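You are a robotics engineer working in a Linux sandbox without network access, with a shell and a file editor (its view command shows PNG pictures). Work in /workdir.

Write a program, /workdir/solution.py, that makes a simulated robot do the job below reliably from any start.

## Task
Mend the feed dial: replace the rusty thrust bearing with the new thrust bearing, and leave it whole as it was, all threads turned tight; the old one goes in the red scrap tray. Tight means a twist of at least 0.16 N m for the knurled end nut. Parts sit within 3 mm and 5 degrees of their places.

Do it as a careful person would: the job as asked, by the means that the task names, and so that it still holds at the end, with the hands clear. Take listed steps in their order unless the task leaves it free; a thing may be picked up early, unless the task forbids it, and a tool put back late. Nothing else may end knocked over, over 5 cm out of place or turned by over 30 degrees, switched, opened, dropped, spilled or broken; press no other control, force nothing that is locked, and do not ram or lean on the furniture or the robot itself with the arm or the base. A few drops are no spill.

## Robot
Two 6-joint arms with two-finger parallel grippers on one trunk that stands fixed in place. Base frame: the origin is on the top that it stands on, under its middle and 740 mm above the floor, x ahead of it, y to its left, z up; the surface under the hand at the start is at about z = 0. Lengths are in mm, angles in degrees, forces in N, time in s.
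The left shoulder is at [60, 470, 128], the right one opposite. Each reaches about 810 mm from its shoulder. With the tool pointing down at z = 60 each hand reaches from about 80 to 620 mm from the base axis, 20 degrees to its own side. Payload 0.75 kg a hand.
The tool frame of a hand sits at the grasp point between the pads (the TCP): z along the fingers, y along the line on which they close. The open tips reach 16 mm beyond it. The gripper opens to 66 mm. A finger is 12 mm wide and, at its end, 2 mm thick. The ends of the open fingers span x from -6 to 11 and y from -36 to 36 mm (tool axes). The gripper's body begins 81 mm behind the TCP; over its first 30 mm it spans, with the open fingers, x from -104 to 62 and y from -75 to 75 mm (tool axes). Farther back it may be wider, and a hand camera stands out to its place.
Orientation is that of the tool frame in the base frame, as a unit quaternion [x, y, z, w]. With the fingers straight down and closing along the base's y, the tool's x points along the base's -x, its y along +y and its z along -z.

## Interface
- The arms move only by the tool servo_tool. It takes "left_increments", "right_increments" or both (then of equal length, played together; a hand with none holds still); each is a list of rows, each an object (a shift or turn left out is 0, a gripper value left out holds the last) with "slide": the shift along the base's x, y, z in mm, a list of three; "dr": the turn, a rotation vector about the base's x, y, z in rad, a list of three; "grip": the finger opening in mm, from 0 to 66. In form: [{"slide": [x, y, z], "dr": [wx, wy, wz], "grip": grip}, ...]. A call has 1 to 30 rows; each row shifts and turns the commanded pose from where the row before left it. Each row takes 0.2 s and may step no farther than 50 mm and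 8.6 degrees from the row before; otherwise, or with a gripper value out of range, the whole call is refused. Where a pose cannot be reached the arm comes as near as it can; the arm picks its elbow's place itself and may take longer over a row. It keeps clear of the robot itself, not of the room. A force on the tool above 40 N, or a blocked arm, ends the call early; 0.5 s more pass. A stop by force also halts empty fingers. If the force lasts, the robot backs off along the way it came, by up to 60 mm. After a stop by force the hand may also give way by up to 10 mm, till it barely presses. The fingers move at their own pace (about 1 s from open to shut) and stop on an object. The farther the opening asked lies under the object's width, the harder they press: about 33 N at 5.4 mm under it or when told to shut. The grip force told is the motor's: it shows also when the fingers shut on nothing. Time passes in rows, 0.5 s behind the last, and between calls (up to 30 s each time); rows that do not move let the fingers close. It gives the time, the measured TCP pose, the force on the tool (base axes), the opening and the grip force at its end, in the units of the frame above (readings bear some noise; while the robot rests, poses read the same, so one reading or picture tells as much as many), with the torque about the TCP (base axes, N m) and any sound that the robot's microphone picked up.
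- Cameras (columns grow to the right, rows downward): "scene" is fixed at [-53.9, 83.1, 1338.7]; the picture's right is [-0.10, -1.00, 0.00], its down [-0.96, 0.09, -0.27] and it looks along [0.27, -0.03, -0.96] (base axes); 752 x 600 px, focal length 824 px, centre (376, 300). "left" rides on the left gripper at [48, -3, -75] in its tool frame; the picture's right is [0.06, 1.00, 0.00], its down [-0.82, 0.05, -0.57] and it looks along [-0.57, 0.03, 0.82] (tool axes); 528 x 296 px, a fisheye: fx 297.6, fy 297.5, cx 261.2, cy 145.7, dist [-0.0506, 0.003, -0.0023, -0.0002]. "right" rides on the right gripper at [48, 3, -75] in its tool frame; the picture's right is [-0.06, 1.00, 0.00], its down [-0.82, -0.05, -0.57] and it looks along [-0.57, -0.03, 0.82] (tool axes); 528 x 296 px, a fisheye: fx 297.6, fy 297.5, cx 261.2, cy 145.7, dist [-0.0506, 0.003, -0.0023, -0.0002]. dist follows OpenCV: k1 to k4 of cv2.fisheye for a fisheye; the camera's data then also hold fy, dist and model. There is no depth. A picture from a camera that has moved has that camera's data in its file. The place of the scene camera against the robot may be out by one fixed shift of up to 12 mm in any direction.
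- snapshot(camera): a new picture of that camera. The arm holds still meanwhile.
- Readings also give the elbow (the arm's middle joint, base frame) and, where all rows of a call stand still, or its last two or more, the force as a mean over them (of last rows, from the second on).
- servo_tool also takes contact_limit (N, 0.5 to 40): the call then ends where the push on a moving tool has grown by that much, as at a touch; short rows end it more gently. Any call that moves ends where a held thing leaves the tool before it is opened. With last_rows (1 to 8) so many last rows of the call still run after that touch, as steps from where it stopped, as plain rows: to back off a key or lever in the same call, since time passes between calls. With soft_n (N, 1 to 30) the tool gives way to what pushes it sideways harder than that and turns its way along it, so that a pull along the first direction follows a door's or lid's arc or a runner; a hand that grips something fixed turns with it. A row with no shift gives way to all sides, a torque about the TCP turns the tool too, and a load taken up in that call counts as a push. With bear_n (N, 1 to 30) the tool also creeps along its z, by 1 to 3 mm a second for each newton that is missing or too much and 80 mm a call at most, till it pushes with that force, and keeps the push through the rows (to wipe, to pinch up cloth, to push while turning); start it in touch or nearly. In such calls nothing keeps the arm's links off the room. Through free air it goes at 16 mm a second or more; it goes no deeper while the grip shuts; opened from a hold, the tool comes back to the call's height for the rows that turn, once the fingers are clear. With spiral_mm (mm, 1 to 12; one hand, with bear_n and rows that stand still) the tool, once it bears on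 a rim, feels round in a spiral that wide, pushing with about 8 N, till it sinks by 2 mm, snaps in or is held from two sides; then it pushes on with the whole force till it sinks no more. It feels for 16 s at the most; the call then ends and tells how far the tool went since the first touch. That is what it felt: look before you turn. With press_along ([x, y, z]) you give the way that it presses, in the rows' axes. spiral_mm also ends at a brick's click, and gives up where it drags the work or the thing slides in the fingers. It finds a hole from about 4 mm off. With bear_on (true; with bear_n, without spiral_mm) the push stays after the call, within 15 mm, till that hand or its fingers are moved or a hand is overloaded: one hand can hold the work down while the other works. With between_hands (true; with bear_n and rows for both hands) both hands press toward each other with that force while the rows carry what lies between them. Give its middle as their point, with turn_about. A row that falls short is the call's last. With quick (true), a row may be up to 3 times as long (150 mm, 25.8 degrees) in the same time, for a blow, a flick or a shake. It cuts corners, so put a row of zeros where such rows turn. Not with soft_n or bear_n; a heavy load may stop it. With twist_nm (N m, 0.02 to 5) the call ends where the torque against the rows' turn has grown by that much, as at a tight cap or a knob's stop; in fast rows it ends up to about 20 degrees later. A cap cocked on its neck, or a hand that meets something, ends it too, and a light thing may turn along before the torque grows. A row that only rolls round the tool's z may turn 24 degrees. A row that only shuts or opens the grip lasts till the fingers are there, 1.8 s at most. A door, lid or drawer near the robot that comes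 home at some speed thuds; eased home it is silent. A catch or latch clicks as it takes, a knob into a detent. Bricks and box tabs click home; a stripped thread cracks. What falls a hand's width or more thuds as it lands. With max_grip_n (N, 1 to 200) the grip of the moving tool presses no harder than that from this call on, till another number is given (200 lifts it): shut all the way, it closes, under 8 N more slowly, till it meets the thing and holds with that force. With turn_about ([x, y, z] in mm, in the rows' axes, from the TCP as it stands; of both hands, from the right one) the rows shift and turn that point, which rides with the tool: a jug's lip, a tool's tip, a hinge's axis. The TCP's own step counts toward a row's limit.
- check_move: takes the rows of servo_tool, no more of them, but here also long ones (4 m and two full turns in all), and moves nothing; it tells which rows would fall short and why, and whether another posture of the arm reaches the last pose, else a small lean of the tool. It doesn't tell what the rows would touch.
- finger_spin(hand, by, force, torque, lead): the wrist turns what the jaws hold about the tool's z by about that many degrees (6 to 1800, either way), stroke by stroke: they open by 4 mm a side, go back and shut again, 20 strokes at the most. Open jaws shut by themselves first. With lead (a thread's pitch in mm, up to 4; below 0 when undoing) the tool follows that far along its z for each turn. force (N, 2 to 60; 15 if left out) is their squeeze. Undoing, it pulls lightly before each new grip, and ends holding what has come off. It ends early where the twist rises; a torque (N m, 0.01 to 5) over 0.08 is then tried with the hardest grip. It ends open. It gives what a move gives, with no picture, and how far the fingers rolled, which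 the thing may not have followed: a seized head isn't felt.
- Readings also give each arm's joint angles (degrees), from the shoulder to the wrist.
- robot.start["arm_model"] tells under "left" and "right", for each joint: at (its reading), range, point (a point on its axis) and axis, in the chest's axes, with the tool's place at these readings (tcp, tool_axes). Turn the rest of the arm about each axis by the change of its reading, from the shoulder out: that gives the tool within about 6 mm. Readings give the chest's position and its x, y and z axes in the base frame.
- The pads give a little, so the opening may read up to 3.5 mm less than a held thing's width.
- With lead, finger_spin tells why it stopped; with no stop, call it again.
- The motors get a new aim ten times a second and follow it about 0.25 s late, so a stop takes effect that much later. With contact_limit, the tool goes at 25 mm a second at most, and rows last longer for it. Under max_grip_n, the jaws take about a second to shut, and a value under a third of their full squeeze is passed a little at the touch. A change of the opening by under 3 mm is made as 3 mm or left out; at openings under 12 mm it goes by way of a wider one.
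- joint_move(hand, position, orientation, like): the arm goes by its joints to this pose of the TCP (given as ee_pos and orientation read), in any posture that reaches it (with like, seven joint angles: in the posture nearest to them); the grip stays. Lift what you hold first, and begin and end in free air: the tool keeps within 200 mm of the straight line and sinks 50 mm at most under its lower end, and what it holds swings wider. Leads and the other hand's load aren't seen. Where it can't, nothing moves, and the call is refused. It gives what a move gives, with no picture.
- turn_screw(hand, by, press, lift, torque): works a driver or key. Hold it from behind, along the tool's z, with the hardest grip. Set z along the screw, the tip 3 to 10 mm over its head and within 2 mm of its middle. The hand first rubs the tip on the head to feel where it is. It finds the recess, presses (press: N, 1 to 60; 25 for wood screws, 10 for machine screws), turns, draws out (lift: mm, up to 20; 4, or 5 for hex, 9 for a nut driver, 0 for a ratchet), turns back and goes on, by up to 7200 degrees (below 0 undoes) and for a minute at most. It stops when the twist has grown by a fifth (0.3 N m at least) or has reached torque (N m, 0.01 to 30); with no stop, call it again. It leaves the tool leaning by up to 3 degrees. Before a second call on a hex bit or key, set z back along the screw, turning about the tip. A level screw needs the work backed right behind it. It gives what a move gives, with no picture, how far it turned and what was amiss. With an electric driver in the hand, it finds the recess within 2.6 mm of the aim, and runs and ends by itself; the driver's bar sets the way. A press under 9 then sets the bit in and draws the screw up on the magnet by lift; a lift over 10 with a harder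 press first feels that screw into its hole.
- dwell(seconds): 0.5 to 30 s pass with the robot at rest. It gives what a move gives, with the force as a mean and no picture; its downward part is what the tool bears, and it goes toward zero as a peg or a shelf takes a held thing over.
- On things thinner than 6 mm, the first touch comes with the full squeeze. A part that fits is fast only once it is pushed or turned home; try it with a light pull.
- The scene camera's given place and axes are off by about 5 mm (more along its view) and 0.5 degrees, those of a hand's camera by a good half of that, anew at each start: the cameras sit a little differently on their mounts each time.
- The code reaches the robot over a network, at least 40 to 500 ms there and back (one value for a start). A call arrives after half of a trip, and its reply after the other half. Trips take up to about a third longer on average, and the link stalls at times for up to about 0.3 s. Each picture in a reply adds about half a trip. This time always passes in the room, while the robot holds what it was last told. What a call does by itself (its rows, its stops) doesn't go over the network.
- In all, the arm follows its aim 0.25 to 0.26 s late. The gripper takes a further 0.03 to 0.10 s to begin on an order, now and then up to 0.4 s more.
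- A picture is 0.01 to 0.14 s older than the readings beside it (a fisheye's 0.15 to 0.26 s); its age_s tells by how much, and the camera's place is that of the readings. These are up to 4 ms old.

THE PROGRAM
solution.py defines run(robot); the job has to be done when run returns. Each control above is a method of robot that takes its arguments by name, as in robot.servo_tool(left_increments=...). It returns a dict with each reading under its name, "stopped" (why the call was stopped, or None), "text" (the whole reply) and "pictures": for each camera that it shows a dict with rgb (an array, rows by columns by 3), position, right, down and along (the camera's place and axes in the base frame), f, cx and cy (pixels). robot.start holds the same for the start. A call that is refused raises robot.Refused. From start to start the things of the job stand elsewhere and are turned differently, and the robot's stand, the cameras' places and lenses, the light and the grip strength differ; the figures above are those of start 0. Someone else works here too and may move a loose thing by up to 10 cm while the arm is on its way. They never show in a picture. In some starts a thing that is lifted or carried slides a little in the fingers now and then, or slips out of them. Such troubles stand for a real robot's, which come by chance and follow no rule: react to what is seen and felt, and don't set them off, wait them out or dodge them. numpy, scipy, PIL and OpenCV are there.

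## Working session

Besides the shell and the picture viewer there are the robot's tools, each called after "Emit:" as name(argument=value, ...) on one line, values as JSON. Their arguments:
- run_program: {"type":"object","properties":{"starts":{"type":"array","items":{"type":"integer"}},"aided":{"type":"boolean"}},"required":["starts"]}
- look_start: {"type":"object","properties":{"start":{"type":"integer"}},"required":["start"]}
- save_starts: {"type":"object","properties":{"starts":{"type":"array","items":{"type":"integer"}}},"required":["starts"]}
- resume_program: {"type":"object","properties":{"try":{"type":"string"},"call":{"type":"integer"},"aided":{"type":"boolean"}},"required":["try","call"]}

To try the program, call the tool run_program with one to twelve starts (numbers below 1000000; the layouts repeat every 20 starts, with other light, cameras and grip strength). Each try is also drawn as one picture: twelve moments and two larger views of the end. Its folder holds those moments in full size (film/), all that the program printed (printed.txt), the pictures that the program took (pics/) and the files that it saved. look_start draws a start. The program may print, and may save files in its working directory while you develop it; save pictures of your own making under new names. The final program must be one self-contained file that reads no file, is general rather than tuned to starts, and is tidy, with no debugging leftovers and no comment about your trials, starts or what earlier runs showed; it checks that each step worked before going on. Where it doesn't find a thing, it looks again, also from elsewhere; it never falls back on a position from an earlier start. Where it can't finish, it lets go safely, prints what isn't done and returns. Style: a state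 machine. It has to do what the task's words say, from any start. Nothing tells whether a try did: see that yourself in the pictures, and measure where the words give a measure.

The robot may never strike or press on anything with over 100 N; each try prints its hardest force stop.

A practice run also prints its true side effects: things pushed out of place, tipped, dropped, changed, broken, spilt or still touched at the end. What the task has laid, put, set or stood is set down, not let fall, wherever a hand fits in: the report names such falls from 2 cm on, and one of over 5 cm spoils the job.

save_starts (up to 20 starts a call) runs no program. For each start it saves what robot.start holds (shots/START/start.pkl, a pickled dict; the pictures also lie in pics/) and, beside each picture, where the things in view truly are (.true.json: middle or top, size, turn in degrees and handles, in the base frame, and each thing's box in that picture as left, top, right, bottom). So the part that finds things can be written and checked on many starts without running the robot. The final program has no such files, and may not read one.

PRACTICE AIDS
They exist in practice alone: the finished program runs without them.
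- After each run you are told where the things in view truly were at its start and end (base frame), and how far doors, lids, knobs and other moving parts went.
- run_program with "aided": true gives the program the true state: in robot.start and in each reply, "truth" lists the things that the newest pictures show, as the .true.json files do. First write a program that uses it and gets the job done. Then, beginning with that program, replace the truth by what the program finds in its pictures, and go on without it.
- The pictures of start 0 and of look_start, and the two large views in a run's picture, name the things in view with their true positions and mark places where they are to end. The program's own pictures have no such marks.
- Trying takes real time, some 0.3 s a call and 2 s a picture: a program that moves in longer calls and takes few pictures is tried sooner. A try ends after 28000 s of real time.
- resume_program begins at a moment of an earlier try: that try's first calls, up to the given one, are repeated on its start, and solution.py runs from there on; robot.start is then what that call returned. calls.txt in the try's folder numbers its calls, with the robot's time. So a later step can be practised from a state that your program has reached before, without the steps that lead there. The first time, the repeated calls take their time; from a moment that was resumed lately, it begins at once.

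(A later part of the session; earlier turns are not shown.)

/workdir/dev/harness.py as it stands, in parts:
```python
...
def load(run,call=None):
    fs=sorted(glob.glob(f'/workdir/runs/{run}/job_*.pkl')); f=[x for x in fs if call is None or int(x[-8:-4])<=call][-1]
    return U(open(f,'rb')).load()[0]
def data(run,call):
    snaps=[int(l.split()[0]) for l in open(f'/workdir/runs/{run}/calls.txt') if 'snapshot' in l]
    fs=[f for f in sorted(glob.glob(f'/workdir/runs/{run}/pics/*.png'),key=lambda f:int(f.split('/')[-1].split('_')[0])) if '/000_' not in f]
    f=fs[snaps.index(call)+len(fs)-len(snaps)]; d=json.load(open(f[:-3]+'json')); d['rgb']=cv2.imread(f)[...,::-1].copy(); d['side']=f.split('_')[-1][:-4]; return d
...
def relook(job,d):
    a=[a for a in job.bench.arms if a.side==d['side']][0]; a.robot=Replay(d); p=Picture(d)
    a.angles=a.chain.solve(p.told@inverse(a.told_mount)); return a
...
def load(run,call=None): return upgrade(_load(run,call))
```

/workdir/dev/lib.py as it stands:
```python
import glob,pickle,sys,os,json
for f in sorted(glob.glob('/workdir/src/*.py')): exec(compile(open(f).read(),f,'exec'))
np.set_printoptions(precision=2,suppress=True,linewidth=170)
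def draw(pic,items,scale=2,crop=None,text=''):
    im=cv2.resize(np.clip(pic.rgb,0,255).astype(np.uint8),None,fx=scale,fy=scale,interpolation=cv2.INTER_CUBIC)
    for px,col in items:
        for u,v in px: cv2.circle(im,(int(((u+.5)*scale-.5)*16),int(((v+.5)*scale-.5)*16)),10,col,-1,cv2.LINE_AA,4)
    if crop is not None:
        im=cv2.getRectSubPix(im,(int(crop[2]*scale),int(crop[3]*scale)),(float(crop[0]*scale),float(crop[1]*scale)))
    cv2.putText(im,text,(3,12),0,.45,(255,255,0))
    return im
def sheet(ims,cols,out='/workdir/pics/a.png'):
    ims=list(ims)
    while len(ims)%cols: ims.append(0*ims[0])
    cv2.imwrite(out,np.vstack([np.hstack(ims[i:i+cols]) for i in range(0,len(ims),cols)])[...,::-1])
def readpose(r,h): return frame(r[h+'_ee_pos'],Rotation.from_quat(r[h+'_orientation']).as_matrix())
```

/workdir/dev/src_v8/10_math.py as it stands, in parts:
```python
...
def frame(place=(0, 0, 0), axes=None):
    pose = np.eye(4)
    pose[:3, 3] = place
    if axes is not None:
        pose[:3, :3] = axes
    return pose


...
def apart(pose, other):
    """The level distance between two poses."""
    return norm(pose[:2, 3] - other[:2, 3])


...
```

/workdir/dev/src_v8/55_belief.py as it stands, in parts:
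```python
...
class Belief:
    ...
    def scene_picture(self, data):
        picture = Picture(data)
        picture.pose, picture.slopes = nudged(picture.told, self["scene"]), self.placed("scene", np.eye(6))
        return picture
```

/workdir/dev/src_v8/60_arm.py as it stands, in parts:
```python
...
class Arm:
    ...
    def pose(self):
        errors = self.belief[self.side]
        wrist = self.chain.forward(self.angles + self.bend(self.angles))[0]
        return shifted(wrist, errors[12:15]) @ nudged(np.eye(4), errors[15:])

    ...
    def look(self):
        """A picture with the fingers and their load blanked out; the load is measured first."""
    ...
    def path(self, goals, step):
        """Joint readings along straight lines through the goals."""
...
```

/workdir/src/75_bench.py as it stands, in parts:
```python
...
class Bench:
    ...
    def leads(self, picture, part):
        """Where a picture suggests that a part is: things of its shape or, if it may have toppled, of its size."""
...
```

```bash
cd /workdir && cat src/40_parts.py src/60_arm.py
```

```text
FLANGE, SHOULDER, SPINDLE_TOP = 70.0, 133.0, 148.0
PITCH = 1.25
THREAD_LENGTH = 7.5


class Where(Enum):
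    SPINDLE = auto()
    HAND = auto()
    TABLE = auto()
    TRAY = auto()
    LOST = auto()


class Finish(Enum):
    """Tint of a surface, and half the logarithm of its brightness against the table's."""
    STEEL = (0.0, 0.02, 0.08)
    BLACK = (0.0, 0.05, -0.33)
    RUST = (0.52, -0.3, -0.15)
    BRASS = (0.12, -0.7, 0.08)


TILTS = (-46, -20, -10, 0, 10, 20, 34)  # of the hand about its closing line; beyond them it meets the table


class Part:
    """A part of the dial, and what is known of its whereabouts.

    Standing, it is gripped at the height `pad[1]`, `pad[0]` along the fingers' width. After a fall
    it may lie turned about its y by one of `pitches`; it is then gripped by `handle` (point, width).
    """

    def __init__(self, name, shape, finish, level, pad, keeps_yaw=False, pitches=(90,), handle=None):
        self.name, self.shape, self.finish, self.pad, self.keeps_yaw = name, shape, finish, pad, keeps_yaw
        self.radius, self.height = shape.walls[0][2], shape.rings[0][2] or shape.rings[1][2]
        self.span = max(np.hypot(x, y) + radius for x, y, radius, _, _ in shape.solids)
        self.round = self.span < self.radius + 1
        self.pitches, self.handle = pitches, handle or (self.height / 2 * EZ, 2 * self.radius)
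        self.seat = frame(level * EZ)
        self.where = Where.SPINDLE
        self.on_dial = self.seat
        self.on_table, self.floor, self.pitch = frame(), 0.0, 0
        self.identified, self.false_leads = True, []
        self.in_hand = self.gripped = self.left_at = None

    @property
    def seated(self):
        miss = gap(self.on_dial, self.seat)
        return abs(miss[2]) < 2.5 and (self.round or abs(np.degrees(miss[5])) < 3.5)

    @property
    def possible_pitches(self):
        return (0,) if self.left_at is None else (0, *self.pitches)

    @property
    def width(self):
        return self.handle[1] if self.pitch else 2 * self.radius

    @property
    def opening(self):
        return min(66.0, self.width + 16)

    def fills(self, width):
        return abs(width + 0.7 - self.width) < 3.5

    def rest(self, pitch):
        """How it lies on the table at a pitch; on its side, a handle off the axis droops to the table."""
        height = {0: 0, 90: self.radius, 180: self.height}[abs(pitch)]
        return shifted(pitched(pitch), height * EZ) @ upright(0, 0 if self.round else 5 * np.sign(pitch))

    def at_rest(self, pose, floor):
        """The pose and the pitch in which the part comes to rest from a pose."""
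        axis = pose[:3, 2]
        ahead = unit(axis * (1, 1, 0) if self.round and abs(axis[2]) < 0.7 else np.cross(pose[:3, 1], EZ))
        pitch = (0, 90, 180, -90)[round(np.degrees(np.arctan2(axis @ ahead, axis[2])) / 90) % 4]
        return upright((*pose[:2, 3], floor), np.degrees(np.arctan2(ahead[1], ahead[0]))) @ self.rest(pitch), pitch

    def lay(self, pose, floor):
        (self.on_table, self.pitch), self.floor = self.at_rest(pose, floor), floor

    def grasp(self, yaw, tilt=0.0, pitch=0):
        """The hand's pose in the part's frame, with the pads across its middle."""
        level = frame(self.handle[0] if pitch else self.pad[1] * EZ, self.rest(pitch)[:3, :3].T)
        return level @ hand_pose(0.06 * abs(tilt) * EZ, yaw) @ pitched(tilt) @ frame((-self.pad[0], 0, -10))

    def grasps(self, tilts=(0,), pitch=0):
        yaws = (0, 180) if abs(pitch) == 90 else range(0, 360, 15) if self.round else (90, 270)
        return [self.grasp(yaw, tilt, pitch) for tilt in tilts for yaw in yaws]

    def attitude(self, in_hand):
        """The rest, as near to standing as the hand's tilt allows, in which to put the part down; and its pitch."""
        standing = np.degrees(np.arctan2(in_hand[0, 2], -in_hand[2, 2]))
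        tilts = wrap(standing + np.array([0, 90, -90, 180]))
        tilt = next(tilt for tilt in tilts if TILTS[0] - 15 < tilt < TILTS[-1] + 15)
        pose = hand_pose((0, 0, 0), 0) @ pitched(np.clip(tilt, TILTS[0], TILTS[-1])) @ in_hand
        rest, pitch = self.at_rest(pose, 0)
        return frame((rest[2, 3] + 0.25 * abs(wrap(np.degrees(np.arccos(pose[2, 2] * 0.9999)), 90))) * EZ,
                     pose[:3, :3]), pitch

    def face(self, picture, pose):
        """The colours of the upper face, or of the side where that is up."""
        height = self.height * (0.6 + 0.4 * pose[2, 2])
        return np.vstack([colours_round(picture, pose, radius, height)
                          for radius in (self.radius / 2 + 3, self.radius - 2.5)])

    def unrolled(self, picture, pose):
        """The marks on the lower side, by height and angle: their weights times their 0th, 1st and 2nd power."""
        outward = circle(720)
        points = carry(pose, self.radius * outward + np.arange(2, 14, 0.5)[:, None, None] * EZ)
        pixels = picture.project(points)
        facing = (unit(picture.pose[:3, 3] - points) * (outward @ pose[:3, :3].T)).sum(2)
        shade = np.log(picture.sample(pixels, picture.rgb).mean(2) + 12)
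        marks = shade - gaussian_filter1d(shade, 8, mode="wrap")
        return np.maximum(facing - 0.4 * facing.max(), 0) * picture.shows(pixels) * marks ** np.arange(3)[:, None, None]

    def by_its_scale(self, picture, pose):
        """The pose, or the same one turned end over end: whichever has the ticks of a scale round its foot."""
        def ticks(end):
            outward = circle(200)
            points = carry(end, self.radius * outward + np.array([2.5, 3.5, 4.5])[:, None, None] * EZ)
            pixels = picture.project(points)
            facing = (unit(picture.pose[:3, 3] - points[1]) * (outward @ end[:3, :3].T)).sum(1)
            seen = (facing > 0.6 * facing.max()) & picture.shows(pixels[1])
            shade = np.log(picture.sample(pixels, picture.rgb).mean((0, 2)) + 12)
            return abs(2 * shade - np.roll(shade, 2) - np.roll(shade, -2))[seen].sum() / (seen.sum() + 1)
        return max(pose, pose @ shifted(pitched(180), self.height * EZ), key=ticks)

    def has_its_finish(self, picture, pose):
        handle = colours_round(picture, pose @ frame(self.handle[0]), 2, -10)
        if not self.round and is_red(handle).sum() < len(handle) / 2:
            return False
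        face = self.face(picture, pose)
        ground = colours_round(picture, frame((*pose[:2, 3], 0)), self.radius + 14)
        if min(len(face), len(ground)) < 6:
            return False
        face, ground = np.median(face, axis=0), np.median(ground, axis=0)
        if face.min() > 235:  # glare, as only bright metal gives it
            return self.finish in (Finish.STEEL, Finish.BRASS)
        seen = np.r_[tint(face), 0.5 * np.log((face.sum() + 1) / (ground.sum() + 1))]
        return min(Finish, key=lambda finish: norm(seen - finish.value)) is self.finish


def turn_between(before, after):
    """The likeliest turn, in degrees, between two lists of unrolled views, and how well they agree at it."""
    if not (before and after):
        return 0.0, 0.0
    products = np.fft.irfft((np.fft.rfft(sum(before)).conj() * np.fft.rfft(sum(after))[::-1]).sum(1))
    variance = abs(products[0] * products[2])
    agreement = products[1] / np.sqrt(variance + 0.02 * variance.max() + 1e-12)
    turns = wrap(np.linspace(0, 360, len(agreement), endpoint=False))
    best = np.argmax(agreement - abs(turns) / 1500)
    return turns[best], agreement[best]



class Setback(Exception):
    """A step has not worked; the job goes on from what is known of the parts."""


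class Arm:
    """One arm with its hand and camera. All poses given to it and by it are true poses."""

    CRUISE = 205.0
    PRELOAD = 8.0  # about the strain that bearing down leaves
    FRICTION = np.radians([0.06, 0.65, 0.25, 0.1, 0.15, 0.08])

    def __init__(self, robot, side, belief):
        self.robot, self.side, self.belief = robot, side, belief
        start = robot.start
        chest = frame(start["chest position"], Rotation.from_matrix(np.transpose(start["chest axes"])).as_matrix())
        self.chain = Chain(start["arm_model"][side], chest)
        self.sense = np.zeros(6)  # which way each joint has last turned
        self.strain = np.zeros(3)  # how far the command has gone beyond a hand that is held back
        self.aim = None  # the z axis of the commanded pose, while it is known
        self.load = None
        self.mishaps = 0  # setbacks since the load was gripped
        self.calibrated = False
        self.outward = np.sign(self.chain.shoulder[1])
        self.take(start)
        picture = Picture(start["pictures"][side])
        self.told_mount = self.mount = inverse(self.read) @ picture.told
        self.mount_share = 0.0
        self.find_mount(picture)

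    # -- where the hand is --------------------------------------------------
    def take(self, reply):
        side = self.side
        self.read = frame(reply[f"{side}_ee_pos"], Rotation.from_quat(reply[f"{side}_orientation"]).as_matrix())
        self.angles = self.chain.solve(self.read, np.radians(reply[f"{side}_joint angles"])[JOINTS])
        self.width = reply[f"{side}_width"]
        self.push = reply[f"{side}_force"][2]
        self.stop = reply.get("stopped") or ""

    def bend(self, angles):
        errors = self.belief[self.side]
        return errors[:6] + errors[6:12] * self.chain.weight_torques(angles)

    @property
    def pose(self):
        errors = self.belief[self.side]
        wrist = self.chain.forward(self.angles + self.bend(self.angles))[0]
        return shifted(wrist, errors[12:15]) @ nudged(np.eye(4), errors[15:])

    @property
    def yaw(self):
        return yaw_and_lean(self.pose)[0]

    def winding(self, pose):
        """How far the wrist is rolled from its middle at a pose, anticlockwise from above."""
        return wrap(yaw_and_lean(pose)[0] - self.chain.heading(pose[:3, 3]))

    def wrist_for(self, pose):
        errors = self.belief[self.side]
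        return shifted(pose @ inverse(nudged(np.eye(4), errors[15:])), -errors[12:15])

    def reaches(self, pose, spare=6.0):
        return self.chain.reaches(self.wrist_for(pose), spare)

    def underside(self, pose, width):
        """Points under the hand and the forearm at a pose."""
        joints = self.chain.forward(self.chain.solve(self.wrist_for(pose)))[1]
        return np.vstack([carry(pose, hand_underside(width)), np.linspace(joints[2], joints[4], 40) - 40 * EZ])

    def drawn_in(self, pose, spare=18):
        """The pose, drawn toward the shoulder as far as it takes to reach it."""
        inward = unit((self.chain.shoulder - pose[:3, 3]) * (1, 1, 0))
        for _ in range(200):
            if self.chain.slack(self.wrist_for(pose)) >= spare:
                break
            pose = shifted(pose, 2 * inward)
        return pose

    # -- the camera ---------------------------------------------------------
    def find_mount(self, picture):
        """Find how the camera sits on the hand from where it sees the open fingers."""
        picture.pose = self.told_mount
        fingers, guess = finger_edges(self.width), frame((1.5, 0, 0))
        rough = max((seek_shape(picture, fingers, shifted(guess, depth * self.told_mount[:3, 2]), spread(3.2, 0.25))
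                     for depth in range(-12, 13, 3)), key=lambda fit: fit.share)
        fit = fit_shape(picture, fingers, guess, spread(2.5, 0.25), reaches=(2, 1.5, 1.5), start=rough.pose)
        if fit.share > self.mount_share:
            self.mount, self.mount_share = inverse(fit.pose) @ self.told_mount, fit.share

    def look(self):
        """A picture with the fingers and their load blanked out; the load is measured first."""
        picture = Picture(self.robot.snapshot(camera=self.side)["pictures"][self.side])
        if self.mount_share < 0.85 and self.width > 60 and not self.load:
            self.find_mount(picture)
        self.angles = self.chain.solve(picture.told @ inverse(self.told_mount), self.angles)
        tool, jacobian = self.pose, self.chain.jacobian(self.angles + self.bend(self.angles))
        picture.side, picture.pose, picture.slopes = self.side, tool @ self.mount, self.belief.placed(self.side, 0)
        for hull in finger_hulls(self.width):
            picture.hide(carry(tool, hull))
        if self.load:
            self.measure_load(picture)
        slopes = np.hstack([jacobian, jacobian * self.chain.weight_torques(self.angles),
                            np.eye(6)[:, :3], np.kron(np.eye(2), tool[:3, :3])])
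        picture.slopes = self.belief.placed(self.side, lever(picture.pose[:3, 3] - tool[:3, 3]) @ slopes)
        return picture

    def look_from(self, pose):
        """Go to a pose and look, with empty fingers open wide."""
        self.travel(pose)
        if not self.load and self.width < 60:
            self.grip(66)
        return self.look()

    def measure_load(self, picture):
        """The load is taken to sit much as it was gripped, unless it has clearly slid."""
        part, tool = self.load, self.pose
        axes = np.kron(np.eye(2), tool[:3, :3])
        firm, slid = (self.belief.sight(picture, part.shape, tool @ part.gripped, axes @ doubt @ axes.T)
                      for doubt in (spread((1.2, 0.7, 0.6), (0.2, 0.25, 2)), spread((4, 0.7, 4), (1, 7, 3))))
        if slid.share > max(firm.share + 0.14, 0.4):
            part.in_hand = part.gripped = inverse(tool) @ slid.pose
        elif firm.share > 0.4:
            part.in_hand = inverse(tool) @ firm.pose
        for x, y, radius, foot, top in part.shape.solids:
            rim = (x, y, 0) + (radius + 1) * circle(10)
            picture.hide(carry(tool @ part.in_hand, np.vstack([rim + foot * EZ, rim + top * EZ])))

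    # -- moving -------------------------------------------------------------
    def play(self, rows, **settings):
        """Run rows; False if the robot ended them early."""
        self.strain = np.zeros(3)
        for first in range(0, len(rows), 30):
            batch = rows[first:first + 30]
            reply = self.robot.servo_tool(**{f"{self.side}_increments": batch}, **settings)
            self.take(reply)
            if self.stop:
                self.sense, self.aim = np.zeros(6), self.read[:3, 2]
            elif "out of reach" in reply["text"]:
                self.aim = None
            elif self.aim is not None:
                for row in batch:
                    self.aim = rotation(row.get("dr", np.zeros(3))) @ self.aim
            if self.load and not self.load.fills(self.width):
                raise Setback(f"the {self.unload(Where.LOST).name} has slipped out of the fingers")
            if self.stop:
                return False
        return True

    def path(self, goals, step):
        """Joint readings along straight lines through the goals."""
        path, pose = [self.angles], self.pose
        for goal in goals:
            ends = []
            for end in (pose, goal):
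                yaw, lean = yaw_and_lean(end)
                ends.append(np.r_[end[:3, 3], self.chain.unwound(yaw, end[:3, 3]), lean])
            way = ends[1] - ends[0]
            count = int(np.ceil(max(1, norm(way[:3]) / step, (abs(way[3]) + np.degrees(norm(way[4:]))) / 7.5)))
            for at in np.linspace(*ends, count + 1)[1:]:
                angles = self.chain.solve(self.wrist_for(hand_pose(at[:3], at[3], at[4:])), path[-1])
                path.append(angles - self.bend(angles - self.bend(angles)))
            pose = goal

    def rows(self, path):
        """Rows along a path; where a joint turns back, they first take up its friction."""
        rows, lead, pose = [], np.zeros(6), self.chain.forward(path[0])[0]
        for before, after in zip(path, path[1:]):
            sense = np.where(abs(after - before) > np.radians(0.06), np.sign(after - before), self.sense)
            lead, self.sense = lead + (sense - self.sense) * self.FRICTION, sense
            twist = gap(self.chain.forward(after + lead)[0], pose)
            count = int(np.ceil(max(1, norm(twist[:3]) / 48, np.degrees(norm(twist[3:])) / 8.4)))
            rows += [{"slide": (twist[:3] / count).tolist(), "dr": (twist[3:] / count).tolist()}] * count
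            pose = nudged(pose, twist)
        return rows

    def move(self, *goals, step=30, **settings):
        return self.play(self.rows(self.path(goals, step)), **settings)

    def over(self, pose, height=CRUISE):
        return self.drawn_in(shifted(pose, EZ * max(0, height - pose[2, 3])))

    def travel(self, goal):
        """Go to a pose by way of a height that clears the dial."""
        if not (self.move(self.over(self.pose), self.over(goal)) and self.move(self.drawn_in(goal, 8), step=20)):
            raise Setback(f"the {self.side} arm was stopped on its way")

    def rest(self):
        place = np.array([230, 430 * self.outward, 320])
        if norm(self.pose[:3, 3] - place) > 50:
            self.travel(hand_pose(place, -40 * self.outward))

    def settle(self, goal, within=0.6, tries=6):
        """Correct what the soft joints fall short by."""
        for _ in range(tries):
            miss = gap(goal, self.pose)
            if max(norm(miss[:2]), abs(miss[2]) / 2, 0.7 * np.degrees(norm(miss[3:]))) < within:
                return True
            if not self.move(nudged(self.pose, 0.4 * miss), nudged(self.pose, 0.8 * miss)) or abs(self.push) > 20:
                break
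        return False

    def creep(self, goal, stride, play=0.0):
        """Go straight up or down in short calls; False where something bars the way.

        Sideways errors are left alone within `play` and while the hand stalls, so as not to fight a guide.
        """
        way, strain, stalled = np.sign(goal[2, 3] - self.pose[2, 3]), np.zeros(3), False
        for _ in range(40):
            before, step = self.pose, gap(goal, self.pose)
            if way * step[2] < 1.0:
                return True
            step[:2] *= max(0.0, 1 - play / max(norm(step[:2]), 1e-6))
            step[2] = np.clip(step[2], -stride, stride)
            step[3:] *= 0.5
            if stalled:
                step = np.r_[3 * way * EZ, 0, 0, 0]
            if not self.move(nudged(before, step), step=4):
                break
            short = gap(nudged(before, step), self.pose)[:3]
            stalled = short[2] / step[2] > 0.75
            self.strain = strain = (strain + short) * (short[2] / step[2] > 0.25)
            if way * strain[2] > (12 if way < 0 else 20) or not -19 < self.push < 13:
                break
        return False

    def rise(self, height, stride=20):
        """Go straight up to a height; False where the hand is held back."""
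        way = height - self.pose[2, 3]
        return way < 0 or self.creep(self.drawn_in(shifted(self.pose, way * EZ), 8), stride, play=0.5)

    def feel_for_hole(self):
        """Circle on a rim till the load drops over it; False if it does not."""
        height = self.pose[2, 3]
        self.play([{"slide": (-self.strain).tolist()}])
        self.play([{}] * 3, bear_n=5, spiral_mm=3)
        self.sense, self.strain = np.zeros(6), -self.PRELOAD * EZ
        return self.pose[2, 3] < height - 1.5

    def grip(self, width):
        """Set the fingers, with the strain taken back first so that the hand stays where it is."""
        ease = [{"slide": (-self.strain).tolist()}] * bool(norm(self.strain) > 1)
        self.play(ease + [{"grip": float(np.clip(width, 0, 66))}])

    def seize(self, part, pose):
        """Shut the fingers on a part that stands at a pose."""
        self.grip(0)
        if not part.fills(self.width):
            self.grip(part.opening)
            raise Setback(f"the fingers did not close on the {part.name}")
        part.in_hand = part.gripped = inverse(self.pose) @ pose
        part.in_hand[1, 3] = 0
        self.load, self.mishaps, part.where = part, 0, Where.HAND

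    @property
    def foot(self):
        """The height of the load's underside."""
        return (self.pose @ self.load.in_hand)[2, 3]

    def unload(self, where):
        part, self.load = self.load, None
        part.where, part.on_table = where, self.pose @ part.in_hand
        part.left_at = part.on_table
        return part

    def release(self, where):
        """Let the load go where it is, and tell its pose."""
        part = self.unload(where)
        self.grip(min(part.opening, self.width + 11))
        return part.left_at

    def fix_aim(self):
        """Set the command to the reading, so that its z axis is known. The hand sags by it."""
        if self.aim is None:
            self.take(self.robot.joint_move(hand=self.side, position=self.read[:3, 3].tolist(),
                                            orientation=Rotation.from_matrix(self.read[:3, :3]).as_quat().tolist()))
            self.sense, self.aim = np.zeros(6), self.read[:3, 2]

    def roll(self, degrees, step, **settings):
        """Turn the last joint alone, clockwise as seen from above."""
        axis = self.read[:3, 2] if self.aim is None else self.aim
        count = max(1, int(np.ceil(abs(degrees) / step)))
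        self.sense = np.zeros(6)
        return self.play([{"dr": (axis * np.radians(degrees / count)).tolist()}] * count, **settings)
```

```bash
cd /workdir && for r in 302 307 304 311; do echo "== $r"; grep -E "====|DROP|leads|close |!!!!" runs/042_start$r/trace.txt | cut -c1-210 | tail -n 200 | awk '/DROP/{n=NR} {a[NR]=$0} END{for(i=n;i<=NR && i<n+42;i++) print a[i]}'; done
```

```text
== 302
#164    DROP crank row 3
#165 !!!! Setback('the crank has slipped out of the fingers')
#165 ==== RECOVER crank t 274.8
#165 ==== SEARCH crank t 274.8
#178    leads crank [(308, [412.0, 61.0]), (703, [702.0, 367.0])] ([386.0, -468.0, 14.0], 43.0, 90)
#181    leads crank [(249, [350.0, 5.0]), (316, [413.0, 69.0]), (334, [337.0, 90.0])] ([386.0, -468.0, 14.0], 43.0, 90)
#184    leads crank [(284, [403.0, -424.0]), (310, [409.0, 63.0]), (317, [394.0, 73.0])] ([386.0, -468.0, 14.0], 43.0, 90)
#187    leads crank [(286, [402.0, -426.0])] ([386.0, -468.0, 14.0], 43.0, 90)
#190    leads crank [(309, [412.0, 61.0]), (333, [390.0, 88.0])] ([386.0, -468.0, 14.0], 43.0, 90)
#193    leads crank [] ([386.0, -468.0, 14.0], 43.0, 90)
#198    leads crank [(304, [429.0, 53.0]), (309, [443.0, 54.0])] ([386.0, -468.0, 14.0], 43.0, 90)
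#201    leads crank [(287, [182.0, -43.0])] ([386.0, -468.0, 14.0], 43.0, 90)
#204    leads crank [(143, [279.0, -161.0]), (207, [371.0, -37.0]), (225, [370.0, -368.0])] ([386.0, -468.0, 14.0], 43.0, 90)
#204 ==== IDENTIFY crank t 402.1
#209    close crank False TABLE pitch 0 [ 278.86 -160.72    0.  ] -0 ([386.0, -468.0, 14.0], 43.0, 90)
#212    close crank False TABLE pitch 0 [ 278.86 -160.72    0.  ] -0 ([386.0, -468.0, 14.0], 43.0, 90)
#215    close crank False TABLE pitch 0 [ 278.86 -160.72    0.  ] -0 ([386.0, -468.0, 14.0], 43.0, 90)
#218    close crank False TABLE pitch 0 [ 278.86 -160.72    0.  ] -0 ([386.0, -468.0, 14.0], 43.0, 90)
#218 !!!! Setback('the crank is not seen from close by')
#218 ==== RECOVER crank t 522.5
#228 ==== SEARCH crank t 566.7
#240    leads crank [(308, [411.0, 61.0]), (718, [712.0, 378.0])] ([386.0, -468.0, 14.0], 43.0, 90)
#243    leads crank [(249, [350.0, 5.0]), (310, [462.0, -434.0]), (316, [413.0, 69.0])] ([386.0, -468.0, 14.0], 43.0, 90)
#246    leads crank [(284, [403.0, -425.0]), (308, [408.0, 61.0]), (316, [393.0, 72.0])] ([386.0, -468.0, 14.0], 43.0, 90)
#249    leads crank [(286, [401.0, -426.0])] ([386.0, -468.0, 14.0], 43.0, 90)
#252    leads crank [(309, [411.0, 61.0]), (331, [386.0, 87.0])] ([386.0, -468.0, 14.0], 43.0, 90)
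#255    leads crank [] ([386.0, -468.0, 14.0], 43.0, 90)
#260    leads crank [(149, [451.0, -144.0]), (302, [428.0, 51.0]), (310, [441.0, 56.0])] ([386.0, -468.0, 14.0], 43.0, 90)
#260 ==== IDENTIFY crank t 671.7
#265    close crank False TABLE pitch 0 [ 450.95 -143.78    0.  ] -0 ([386.0, -468.0, 14.0], 43.0, 90)
#268    close crank False TABLE pitch 0 [ 450.95 -143.78    0.  ] -0 ([386.0, -468.0, 14.0], 43.0, 90)
#271    close crank False TABLE pitch 0 [ 450.95 -143.78    0.  ] -0 ([386.0, -468.0, 14.0], 43.0, 90)
#274    close crank False TABLE pitch 0 [ 450.95 -143.78    0.  ] -0 ([386.0, -468.0, 14.0], 43.0, 90)
#274 !!!! Setback('the crank is not seen from close by')
#274 ==== RECOVER crank t 790.8
#284 ==== SEARCH crank t 834.9
#296    leads crank [(306, [411.0, 59.0]), (705, [702.0, 369.0])] ([386.0, -468.0, 14.0], 43.0, 90)
#299    leads crank [(250, [348.0, 6.0]), (317, [413.0, 69.0]), (333, [336.0, 88.0])] ([386.0, -468.0, 14.0], 43.0, 90)
#302    leads crank [(285, [403.0, -426.0]), (308, [407.0, 61.0]), (315, [393.0, 71.0])] ([386.0, -468.0, 14.0], 43.0, 90)
#305    leads crank [(286, [399.0, -427.0])] ([386.0, -468.0, 14.0], 43.0, 90)
#308    leads crank [(310, [413.0, 63.0]), (335, [390.0, 90.0])] ([386.0, -468.0, 14.0], 43.0, 90)
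#311    leads crank [] ([386.0, -468.0, 14.0], 43.0, 90)
== 307
#179    DROP crank row 3
#180 !!!! Setback('the crank has slipped out of the fingers')
#180 ==== RECOVER crank t 324.9
#180 ==== SEARCH crank t 324.9
#193    leads crank [(376, [323.0, 148.0])] ([191.0, -390.0, 14.0], 59.0, 90)
#196    leads crank [(275, [215.0, -387.0]), (390, [320.0, 163.0])] ([191.0, -390.0, 14.0], 59.0, 90)
#199    leads crank [(380, [322.0, 152.0])] ([191.0, -390.0, 14.0], 59.0, 90)
#202    leads crank [] ([191.0, -390.0, 14.0], 59.0, 90)
#205    leads crank [(375, [325.0, 147.0]), (396, [295.0, 170.0])] ([191.0, -390.0, 14.0], 59.0, 90)
#208    leads crank [(280, [213.0, -391.0])] ([191.0, -390.0, 14.0], 59.0, 90)
#213    leads crank [(178, [398.0, -103.0]), (208, [444.0, -223.0]), (290, [79.0, -68.0])] ([191.0, -390.0, 14.0], 59.0, 90)
#216    leads crank [(176, [190.0, -103.0])] ([191.0, -390.0, 14.0], 59.0, 90)
#219    leads crank [(125, [368.0, -177.0]), (177, [194.0, -97.0]), (227, [329.0, -3.0])] ([191.0, -390.0, 14.0], 59.0, 90)
#219 ==== IDENTIFY crank t 447.7
#224    close crank False TABLE pitch 0 [ 367.72 -177.24    0.  ] -0 ([191.0, -390.0, 14.0], 59.0, 90)
#227    close crank False TABLE pitch 0 [ 367.72 -177.24    0.  ] -0 ([191.0, -390.0, 14.0], 59.0, 90)
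#230    close crank False TABLE pitch 0 [ 367.72 -177.24    0.  ] -0 ([191.0, -390.0, 14.0], 59.0, 90)
#233    close crank False TABLE pitch 0 [ 367.72 -177.24    0.  ] -0 ([191.0, -390.0, 14.0], 59.0, 90)
#233 !!!! Setback('the crank is not seen from close by')
#233 ==== RECOVER crank t 564.9
#243 ==== SEARCH crank t 608.2
#255    leads crank [(376, [324.0, 149.0])] ([191.0, -390.0, 14.0], 59.0, 90)
#258    leads crank [(275, [215.0, -387.0]), (390, [320.0, 163.0])] ([191.0, -390.0, 14.0], 59.0, 90)
#261    leads crank [(383, [322.0, 155.0])] ([191.0, -390.0, 14.0], 59.0, 90)
#264    leads crank [] ([191.0, -390.0, 14.0], 59.0, 90)
#267    leads crank [(376, [325.0, 148.0]), (397, [295.0, 171.0])] ([191.0, -390.0, 14.0], 59.0, 90)
#270    leads crank [(281, [213.0, -393.0])] ([191.0, -390.0, 14.0], 59.0, 90)
#275    leads crank [(178, [396.0, -100.0]), (207, [443.0, -222.0]), (291, [79.0, -67.0])] ([191.0, -390.0, 14.0], 59.0, 90)
#278    leads crank [(174, [192.0, -105.0]), (461, [308.0, 235.0])] ([191.0, -390.0, 14.0], 59.0, 90)
#281    leads crank [(176, [195.0, -97.0]), (228, [330.0, -2.0]), (274, [368.0, -176.0])] ([191.0, -390.0, 14.0], 59.0, 90)
#284    leads crank [(158, [196.0, -128.0]), (217, [297.0, -9.0]), (373, [270.0, 146.0])] ([191.0, -390.0, 14.0], 59.0, 90)
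#286 ==== IDENTIFY crank t 749.2
#289    close crank False TABLE pitch 0 [ 196.45 -127.51    0.  ] -0 ([191.0, -390.0, 14.0], 59.0, 90)
#292    close crank False TABLE pitch 0 [ 196.45 -127.51    0.  ] -0 ([191.0, -390.0, 14.0], 59.0, 90)
#295    close crank False TABLE pitch 0 [ 196.45 -127.51    0.  ] -0 ([191.0, -390.0, 14.0], 59.0, 90)
#298    close crank False TABLE pitch 0 [ 196.45 -127.51    0.  ] -0 ([191.0, -390.0, 14.0], 59.0, 90)
#298 !!!! Setback('the crank is not seen from close by')
#298 ==== RECOVER crank t 861.8
#308 ==== SEARCH crank t 905.6
#320    leads crank [(377, [322.0, 150.0])] ([191.0, -390.0, 14.0], 59.0, 90)
#323    leads crank [(275, [216.0, -388.0])] ([191.0, -390.0, 14.0], 59.0, 90)
#326    leads crank [(379, [323.0, 151.0])] ([191.0, -390.0, 14.0], 59.0, 90)
== 304
#314    DROP rusty bearing row 3
#315 !!!! Setback('the rusty bearing has slipped out of the fingers')
#315 ==== RECOVER rusty bearing t 615.3
#315 ==== SEARCH rusty bearing t 615.3
#319    leads rusty bearing [(143, [280.0, 52.0]), (173, [100.0, -51.0]), (229, [359.0, 95.0])] ([106.0, -55.0, 17.0], -111.0, 90)
#319 ==== IDENTIFY rusty bearing t 618.8
#322    close rusty bearing False TABLE pitch 0 [280.41  52.39   0.  ] -0 None
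#325    close rusty bearing True TABLE pitch 90 [301.16  56.66  17.  ] -101 ([106.0, -55.0, 17.0], -111.0, 90)
#328    close rusty bearing True TRAY pitch 90 [294.74  83.05  21.  ] 170 ([106.0, -55.0, 17.0], -111.0, 90)
#331    close rusty bearing False TRAY pitch 90 [294.74  83.05  21.  ] 170 ([106.0, -55.0, 17.0], -111.0, 90)
#331 !!!! Setback('the rusty bearing is not seen from close by')
#331 ==== RECOVER rusty bearing t 657.1
#341 ==== SEARCH rusty bearing t 675.8
#353    leads rusty bearing [(230, [358.0, 96.0]), (274, [394.0, 123.0])] ([106.0, -55.0, 17.0], -111.0, 90)
#356    leads rusty bearing [(175, [99.0, -52.0]), (181, [224.0, -147.0]), (233, [360.0, 99.0])] ([106.0, -55.0, 17.0], -111.0, 90)
#359    leads rusty bearing [(172, [100.0, -48.0]), (179, [225.0, -145.0]), (227, [357.0, 94.0])] ([106.0, -55.0, 17.0], -111.0, 90)
#362    leads rusty bearing [(180, [225.0, -146.0])] ([106.0, -55.0, 17.0], -111.0, 90)
#365    leads rusty bearing [(121, [360.0, 73.0]), (169, [90.0, -38.0]), (180, [224.0, -147.0])] ([106.0, -55.0, 17.0], -111.0, 90)
#365 ==== IDENTIFY rusty bearing t 712.2
#368    close rusty bearing False TRAY pitch 0 [360.4   73.26   4.  ] 170 ([106.0, -55.0, 17.0], -111.0, 90)
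#371    close rusty bearing True TRAY pitch 90 [368.14  92.07  21.  ] -11 ([106.0, -55.0, 17.0], -111.0, 90)
#374    close rusty bearing True TRAY pitch 90 [364.51 104.89  21.  ] 164 ([106.0, -55.0, 17.0], -111.0, 90)
#374 !!!! Setback('the rusty bearing is not seen from close by')
#374 ==== RECOVER rusty bearing t 739.2
#380 ==== SEARCH rusty bearing t 752.3
#392    leads rusty bearing [(207, [96.0, -49.0]), (379, [358.0, 96.0])] ([106.0, -55.0, 17.0], -111.0, 90)
#395    leads rusty bearing [(175, [99.0, -52.0]), (181, [224.0, -147.0]), (233, [360.0, 99.0])] ([106.0, -55.0, 17.0], -111.0, 90)
#398    leads rusty bearing [(173, [100.0, -49.0]), (180, [224.0, -146.0]), (368, [355.0, 83.0])] ([106.0, -55.0, 17.0], -111.0, 90)
#401    leads rusty bearing [(182, [223.0, -149.0])] ([106.0, -55.0, 17.0], -111.0, 90)
#404    leads rusty bearing [(113, [354.0, 39.0]), (147, [90.0, -41.0]), (180, [224.0, -146.0])] ([106.0, -55.0, 17.0], -111.0, 90)
#404 ==== IDENTIFY rusty bearing t 788.7
#407    close rusty bearing True TRAY pitch 90 [331.03  49.95  21.  ] -101 ([106.0, -55.0, 17.0], -111.0, 90)
#410    close rusty bearing False TRAY pitch 90 [331.03  49.95  21.  ] -101 ([106.0, -55.0, 17.0], -111.0, 90)
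#413    close rusty bearing True TRAY pitch 90 [352.3  54.5  21. ] 4 ([106.0, -55.0, 17.0], -111.0, 90)
#416    close rusty bearing True TABLE pitch 90 [372.18  72.75  17.  ] 169 ([106.0, -55.0, 17.0], -111.0, 90)
#416 !!!! Setback('the rusty bearing is not seen from close by')
#416 ==== RECOVER rusty bearing t 830.7
#422 ==== SEARCH rusty bearing t 842.4
#434    leads rusty bearing [(296, [288.0, 50.0]), (379, [358.0, 95.0])] ([106.0, -55.0, 17.0], -111.0, 90)
#437    leads rusty bearing [(174, [99.0, -51.0]), (181, [224.0, -147.0]), (233, [360.0, 99.0])] ([106.0, -55.0, 17.0], -111.0, 90)
#440    leads rusty bearing [(173, [100.0, -49.0]), (179, [224.0, -146.0]), (197, [101.0, -48.0])] ([106.0, -55.0, 17.0], -111.0, 90)
#443    leads rusty bearing [(182, [223.0, -148.0])] ([106.0, -55.0, 17.0], -111.0, 90)
== 311
#312    DROP rusty bearing row 3
#313 !!!! Setback('the rusty bearing has slipped out of the fingers')
#313 ==== RECOVER rusty bearing t 629.0
#313 ==== SEARCH rusty bearing t 629.0
#326    leads rusty bearing [(129, [204.0, -26.0]), (136, [204.0, -25.0]), (162, [209.0, -22.0])] None
#326 ==== IDENTIFY rusty bearing t 647.8
#329    close rusty bearing True TABLE pitch 90 [205.99 -36.82  17.  ] 102 None
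#332    close rusty bearing True TABLE pitch 90 [200.21 -34.96  17.  ] 61 None
#335    close rusty bearing True TABLE pitch 90 [204.37 -28.04  17.  ] -52 None
#338    close rusty bearing True TABLE pitch 0 [210.84 -27.4    0.  ] -52 None
#338 !!!! Setback('the rusty bearing is not seen from close by')
#338 ==== RECOVER rusty bearing t 689.4
#348 ==== SEARCH rusty bearing t 709.4
#360    leads rusty bearing [(199, [411.0, 169.0]), (211, [393.0, 122.0]), (252, [402.0, 153.0])] None
#363    leads rusty bearing [(190, [321.0, 126.0]), (248, [211.0, -33.0]), (255, [404.0, 156.0])] None
#366    leads rusty bearing [(243, [396.0, 147.0]), (262, [203.0, -26.0]), (266, [290.0, -224.0])] None
#369    leads rusty bearing [(279, [205.0, -27.0]), (301, [213.0, -35.0]), (314, [211.0, -42.0])] None
#372    leads rusty bearing [(149, [241.0, -98.0]), (252, [369.0, -189.0]), (252, [404.0, 152.0])] None
#372 ==== IDENTIFY rusty bearing t 748.0
#375    close rusty bearing False TABLE pitch 0 [241.23 -98.42   0.  ] -0 None
#378    close rusty bearing False TABLE pitch 0 [241.23 -98.42   0.  ] -0 None
#381    close rusty bearing False TABLE pitch 0 [241.23 -98.42   0.  ] -0 None
#384    close rusty bearing False TABLE pitch 0 [241.23 -98.42   0.  ] -0 None
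#384 !!!! Setback('the rusty bearing is not seen from close by')
#384 ==== RECOVER rusty bearing t 786.7
#394 ==== SEARCH rusty bearing t 805.9
#406    leads rusty bearing [(251, [403.0, 153.0]), (280, [203.0, -26.0]), (287, [203.0, -25.0])] None
#409    leads rusty bearing [(190, [321.0, 126.0]), (248, [211.0, -33.0]), (255, [404.0, 156.0])] None
#412    leads rusty bearing [(246, [398.0, 149.0]), (266, [292.0, -224.0]), (277, [205.0, -26.0])] None
#415    leads rusty bearing [(279, [205.0, -26.0]), (299, [212.0, -41.0]), (320, [214.0, -33.0])] None
#418    leads rusty bearing [(252, [404.0, 152.0]), (268, [214.0, -37.0]), (300, [240.0, -99.0])] None
#421    leads rusty bearing [(264, [205.0, -25.0]), (270, [291.0, -228.0]), (279, [203.0, -24.0])] None
#426    leads rusty bearing [(91, [294.0, -47.0]), (105, [217.0, -0.0]), (213, [430.0, -75.0])] None
#426 ==== IDENTIFY rusty bearing t 860.7
#431    close rusty bearing False TABLE pitch 0 [294.31 -47.18   0.  ] -0 None
#434    close rusty bearing False TABLE pitch 0 [294.31 -47.18   0.  ] -0 None
#437    close rusty bearing False TABLE pitch 0 [294.31 -47.18   0.  ] -0 None
#440    close rusty bearing False TABLE pitch 0 [294.31 -47.18   0.  ] -0 None
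#440 !!!! Setback('the rusty bearing is not seen from close by')
#440 ==== RECOVER rusty bearing t 905.5
#450 ==== SEARCH rusty bearing t 925.5
#462    leads rusty bearing [(253, [403.0, 154.0]), (278, [204.0, -25.0]), (280, [203.0, -25.0])] None
```

```bash
cd /workdir && cat dev/ed.py; python - <<'E'
import json,glob
for s in range(20):
    f=sorted(glob.glob(f'shots/{s}/pics/*scene*.true.json'))
    if not f: f=sorted(glob.glob(f'shots/{s}/**/*scene*.true.json',recursive=True))
    t=json.load(open(f[0])); t=t if isinstance(t,list) else t.get('things',t)
    d=[x for x in t if 'end nut' in x['name']]; tr=[x for x in t if 'tray' in x['name']]; nb=[x for x in t if 'new' in x['name']]
    print(s,[x.get('centre') for x in d],[x.get('top') for x in tr],[x.get('centre') for x in nb])
E
```

```text
def rep(name,*pairs):
    import glob
    f=glob.glob(f'/workdir/src/{name}*')[0]; s=open(f).read()
    for a,b in zip(pairs[::2],pairs[1::2]):
        assert s.count(a)==1,(name,s.count(a),a)
        s=s.replace(a,b)
    open(f,'w').write(s)
def fn(name,head,new):
    """replace the def that starts with head (incl. indentation)"""
    import glob,re
    f=glob.glob(f'/workdir/src/{name}*')[0]; L=open(f).read().split('\n')
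    i=[k for k,l in enumerate(L) if l.strip().startswith('def '+head+'(')]; assert len(i)==1,(head,i); i=i[0]
    ind=len(L[i])-len(L[i].lstrip()); j=i+1
    while j<len(L) and (not L[j].strip() or len(L[j])-len(L[j].lstrip())>ind): j+=1
    while not L[j-1].strip(): j-=1
    L[i:j]=new.strip('\n').split('\n') if new.strip() else []
    if not new.strip() and i<len(L) and not L[i].strip(): del L[i]
    open(f,'w').write('\n'.join(L))
0 [[370.0, -30.0, 144.0]] [[402.0, 232.0, 4.0], None] [[262.0, -99.0, 6.0]]
1 [[370.0, -30.0, 144.0]] [[359.0, 223.0, 4.0], None] [[191.0, -11.0, 6.0]]
2 [[370.0, -130.0, 144.0]] [[388.0, 58.0, 4.0]] [[170.0, -87.0, 6.0]]
3 [[370.0, -30.0, 144.0]] [[341.0, 164.0, 4.0], None] [[378.0, -165.0, 6.0]]
4 [[320.0, -80.0, 144.0]] [[341.0, 100.0, 4.0]] [[109.0, 45.0, 6.0]]
5 [[320.0, -180.0, 144.0]] [[324.0, 84.0, 4.0]] [[238.0, -106.0, 6.0]]
6 [[370.0, -80.0, 144.0]] [[214.0, 96.0, 4.0], None] [[375.0, 41.0, 6.0]]
7 [[320.0, -80.0, 144.0]] [[297.0, 157.0, 4.0], None] [[175.0, -136.0, 6.0]]
8 [[320.0, -80.0, 144.0]] [[303.0, 117.0, 4.0], None] [[171.0, 119.0, 6.0]]
9 [[370.0, -30.0, 144.0]] [[149.0, 41.0, 4.0], None] [[298.0, -83.0, 6.0]]
10 [[320.0, -30.0, 144.0]] [[391.0, 215.0, 4.0], None] [[202.0, 66.0, 6.0]]
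11 [[370.0, -80.0, 144.0]] [[387.0, 163.0, 4.0], None] [[238.0, -48.0, 6.0]]
12 [[370.0, -130.0, 144.0]] [[406.0, 109.0, 4.0]] [[320.0, -26.0, 6.0]]
13 [[320.0, -180.0, 144.0]] [[325.0, -39.0, 4.0]] [[222.0, -217.0, 6.0]]
14 [[370.0, -130.0, 144.0]] [[424.0, 94.0, 4.0]] [[262.0, -106.0, 6.0]]
15 [[320.0, 20.0, 144.0]] [[395.0, 181.0, 4.0], None] [[269.0, 108.0, 6.0]]
16 [[370.0, -30.0, 144.0]] [[323.0, 147.0, 4.0], None] [[269.0, 3.0, 6.0]]
17 [[370.0, -130.0, 144.0]] [[442.0, 112.0, 4.0]] [[463.0, -43.0, 6.0]]
18 [[370.0, -30.0, 144.0]] [[269.0, 125.0, 4.0], None] [[390.0, 81.0, 6.0]]
19 [[370.0, -80.0, 144.0]] [[241.0, 165.0, 4.0], None] [[293.0, 19.0, 6.0]]
```

```bash
cd /workdir && cp -r src dev/src_v9 && cat > dev/t65.py <<'E'
"""offline: true against false leads in all search pictures"""
import sys,re,ast; sys.path.insert(0,'/workdir/dev')
from harness import *
from multiprocessing import Pool
cv2.setNumThreads(1)
def cases():
    for d in sorted(glob.glob('/workdir/runs/04[0-2]_*')):
        run=d.split('/')[-1]; first=True; n=0
        for l in open(d+'/trace.txt'):
            if 'slipped' in l or 'where it was' in l: n=0
            if '==== SEARCH' in l: n+=1
            m=re.match(r'#(\d+)\s+leads ([a-z ]+?) \[.*\] (\(\[.*\))$',l)
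            if m and n==1 and int(m[1])>30: yield run,int(m[1]),m[2],ast.literal_eval(m[3])
def one(c):
    run,call,name,truth=c
    job=load(run,call-1); b=job.bench; d=data(run,call)
    if d['side']=='scene': pic=b.belief.scene_picture(d); cal=True
    else: a=relook(job,d); a.width=66; a.load=None; pic=a.look(); cal=a.calibrated
    if not cal: return None
    part=[p for p in b.parts if p.name==name][0]
    L=b.leads(pic,part); t=frame(truth[0]); r=35 if part.round else 65
    return c,d['side'],min([l.doubt for l in L if apart(l.pose,t)<r],default=np.inf),sorted((round(l.doubt),l.pose[:2,3].round().tolist()) for l in L if apart(l.pose,t)>=r)
if __name__=='__main__':
    R_=[r for r in Pool(4).map(one,list(cases()),1) if r]
    for c,s,t,f in R_:
        if f and f[0][0]<t or not np.isfinite(t): print(c[0],c[1],c[2],c[3],s,'true %.0f'%t,f[:3])
    print(len(R_),'with true',sum(np.isfinite(r[2]) for r in R_),'false',sum(len(r[3]) for r in R_),'false first',sum(bool(r[3]) and r[3][0][0]<r[2] for r in R_))
E
nproc; time python dev/t65.py
```

```text
2
040_start129 125 end nut ([553.0, -1871.0, -726.0], 9.0, 90) right true inf [(309, [117.0, 58.0])]
040_start306 178 crank ([368.0, -86.0, 143.0], -106.0, 0) right true inf [(235, [421.0, 38.0]), (695, [725.0, 402.0])]
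040_start306 181 crank ([368.0, -86.0, 143.0], -106.0, 0) scene true inf [(134, [472.0, -5.0]), (202, [491.0, -40.0]), (259, [489.0, 34.0])]
042_start302 178 crank ([386.0, -468.0, 14.0], 43.0, 90) right true inf [(310, [411.0, 63.0]), (704, [702.0, 368.0])]
042_start302 181 crank ([386.0, -468.0, 14.0], 43.0, 90) scene true inf [(249, [349.0, 5.0]), (309, [462.0, -434.0]), (316, [413.0, 69.0])]
042_start302 190 crank ([386.0, -468.0, 14.0], 43.0, 90) right true inf [(310, [412.0, 62.0]), (334, [386.0, 90.0])]
042_start302 193 crank ([386.0, -468.0, 14.0], 43.0, 90) right true inf []
042_start304 319 rusty bearing ([106.0, -55.0, 17.0], -111.0, 90) right true 173 [(143, [280.0, 52.0]), (229, [359.0, 95.0])]
042_start307 193 crank ([191.0, -390.0, 14.0], 59.0, 90) right true inf [(377, [323.0, 150.0])]
042_start307 199 crank ([191.0, -390.0, 14.0], 59.0, 90) right true inf [(380, [322.0, 153.0])]
042_start307 202 crank ([191.0, -390.0, 14.0], 59.0, 90) right true inf []
042_start307 205 crank ([191.0, -390.0, 14.0], 59.0, 90) right true inf [(377, [324.0, 149.0]), (399, [295.0, 172.0])]
042_start310 166 end nut ([62.0, 21.0, 14.0], 143.0, 90) right true inf []
042_start310 172 end nut ([62.0, 21.0, 14.0], 143.0, 90) right true inf []
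042_start310 285 crank ([222.0, -129.0, 14.0], 53.0, 90) right true inf [(395, [421.0, 213.0]), (409, [400.0, 236.0])]
042_start311 171 crank ([333.0, -209.0, 14.0], 1.0, 90) right true inf [(382, [402.0, 152.0]), (702, [703.0, 377.0])]
042_start315 142 end nut ([-2318.0, -321.0, -727.0], -105.0, 45) left true inf []
042_start315 145 end nut ([-2318.0, -321.0, -727.0], -105.0, 45) scene true inf [(283, [378.0, 258.0])]
042_start315 148 end nut ([-2318.0, -321.0, -727.0], -105.0, 45) left true inf []
042_start315 151 end nut ([-2318.0, -321.0, -727.0], -105.0, 45) left true inf []
042_start315 154 end nut ([-2318.0, -321.0, -727.0], -105.0, 45) left true inf []
042_start315 157 end nut ([-2318.0, -321.0, -727.0], -105.0, 45) left true inf [(237, [409.0, 160.0])]
042_start319 140 end nut ([224.0, -234.0, 9.0], -118.0, 180) right true inf []
042_start319 185 crank ([320.0, -147.0, 14.0], -80.0, 90) right true inf []
48 with true 25 false 52 false first 14
real	1m14.707s
user	2m6.161s
sys	0m5.651s
```

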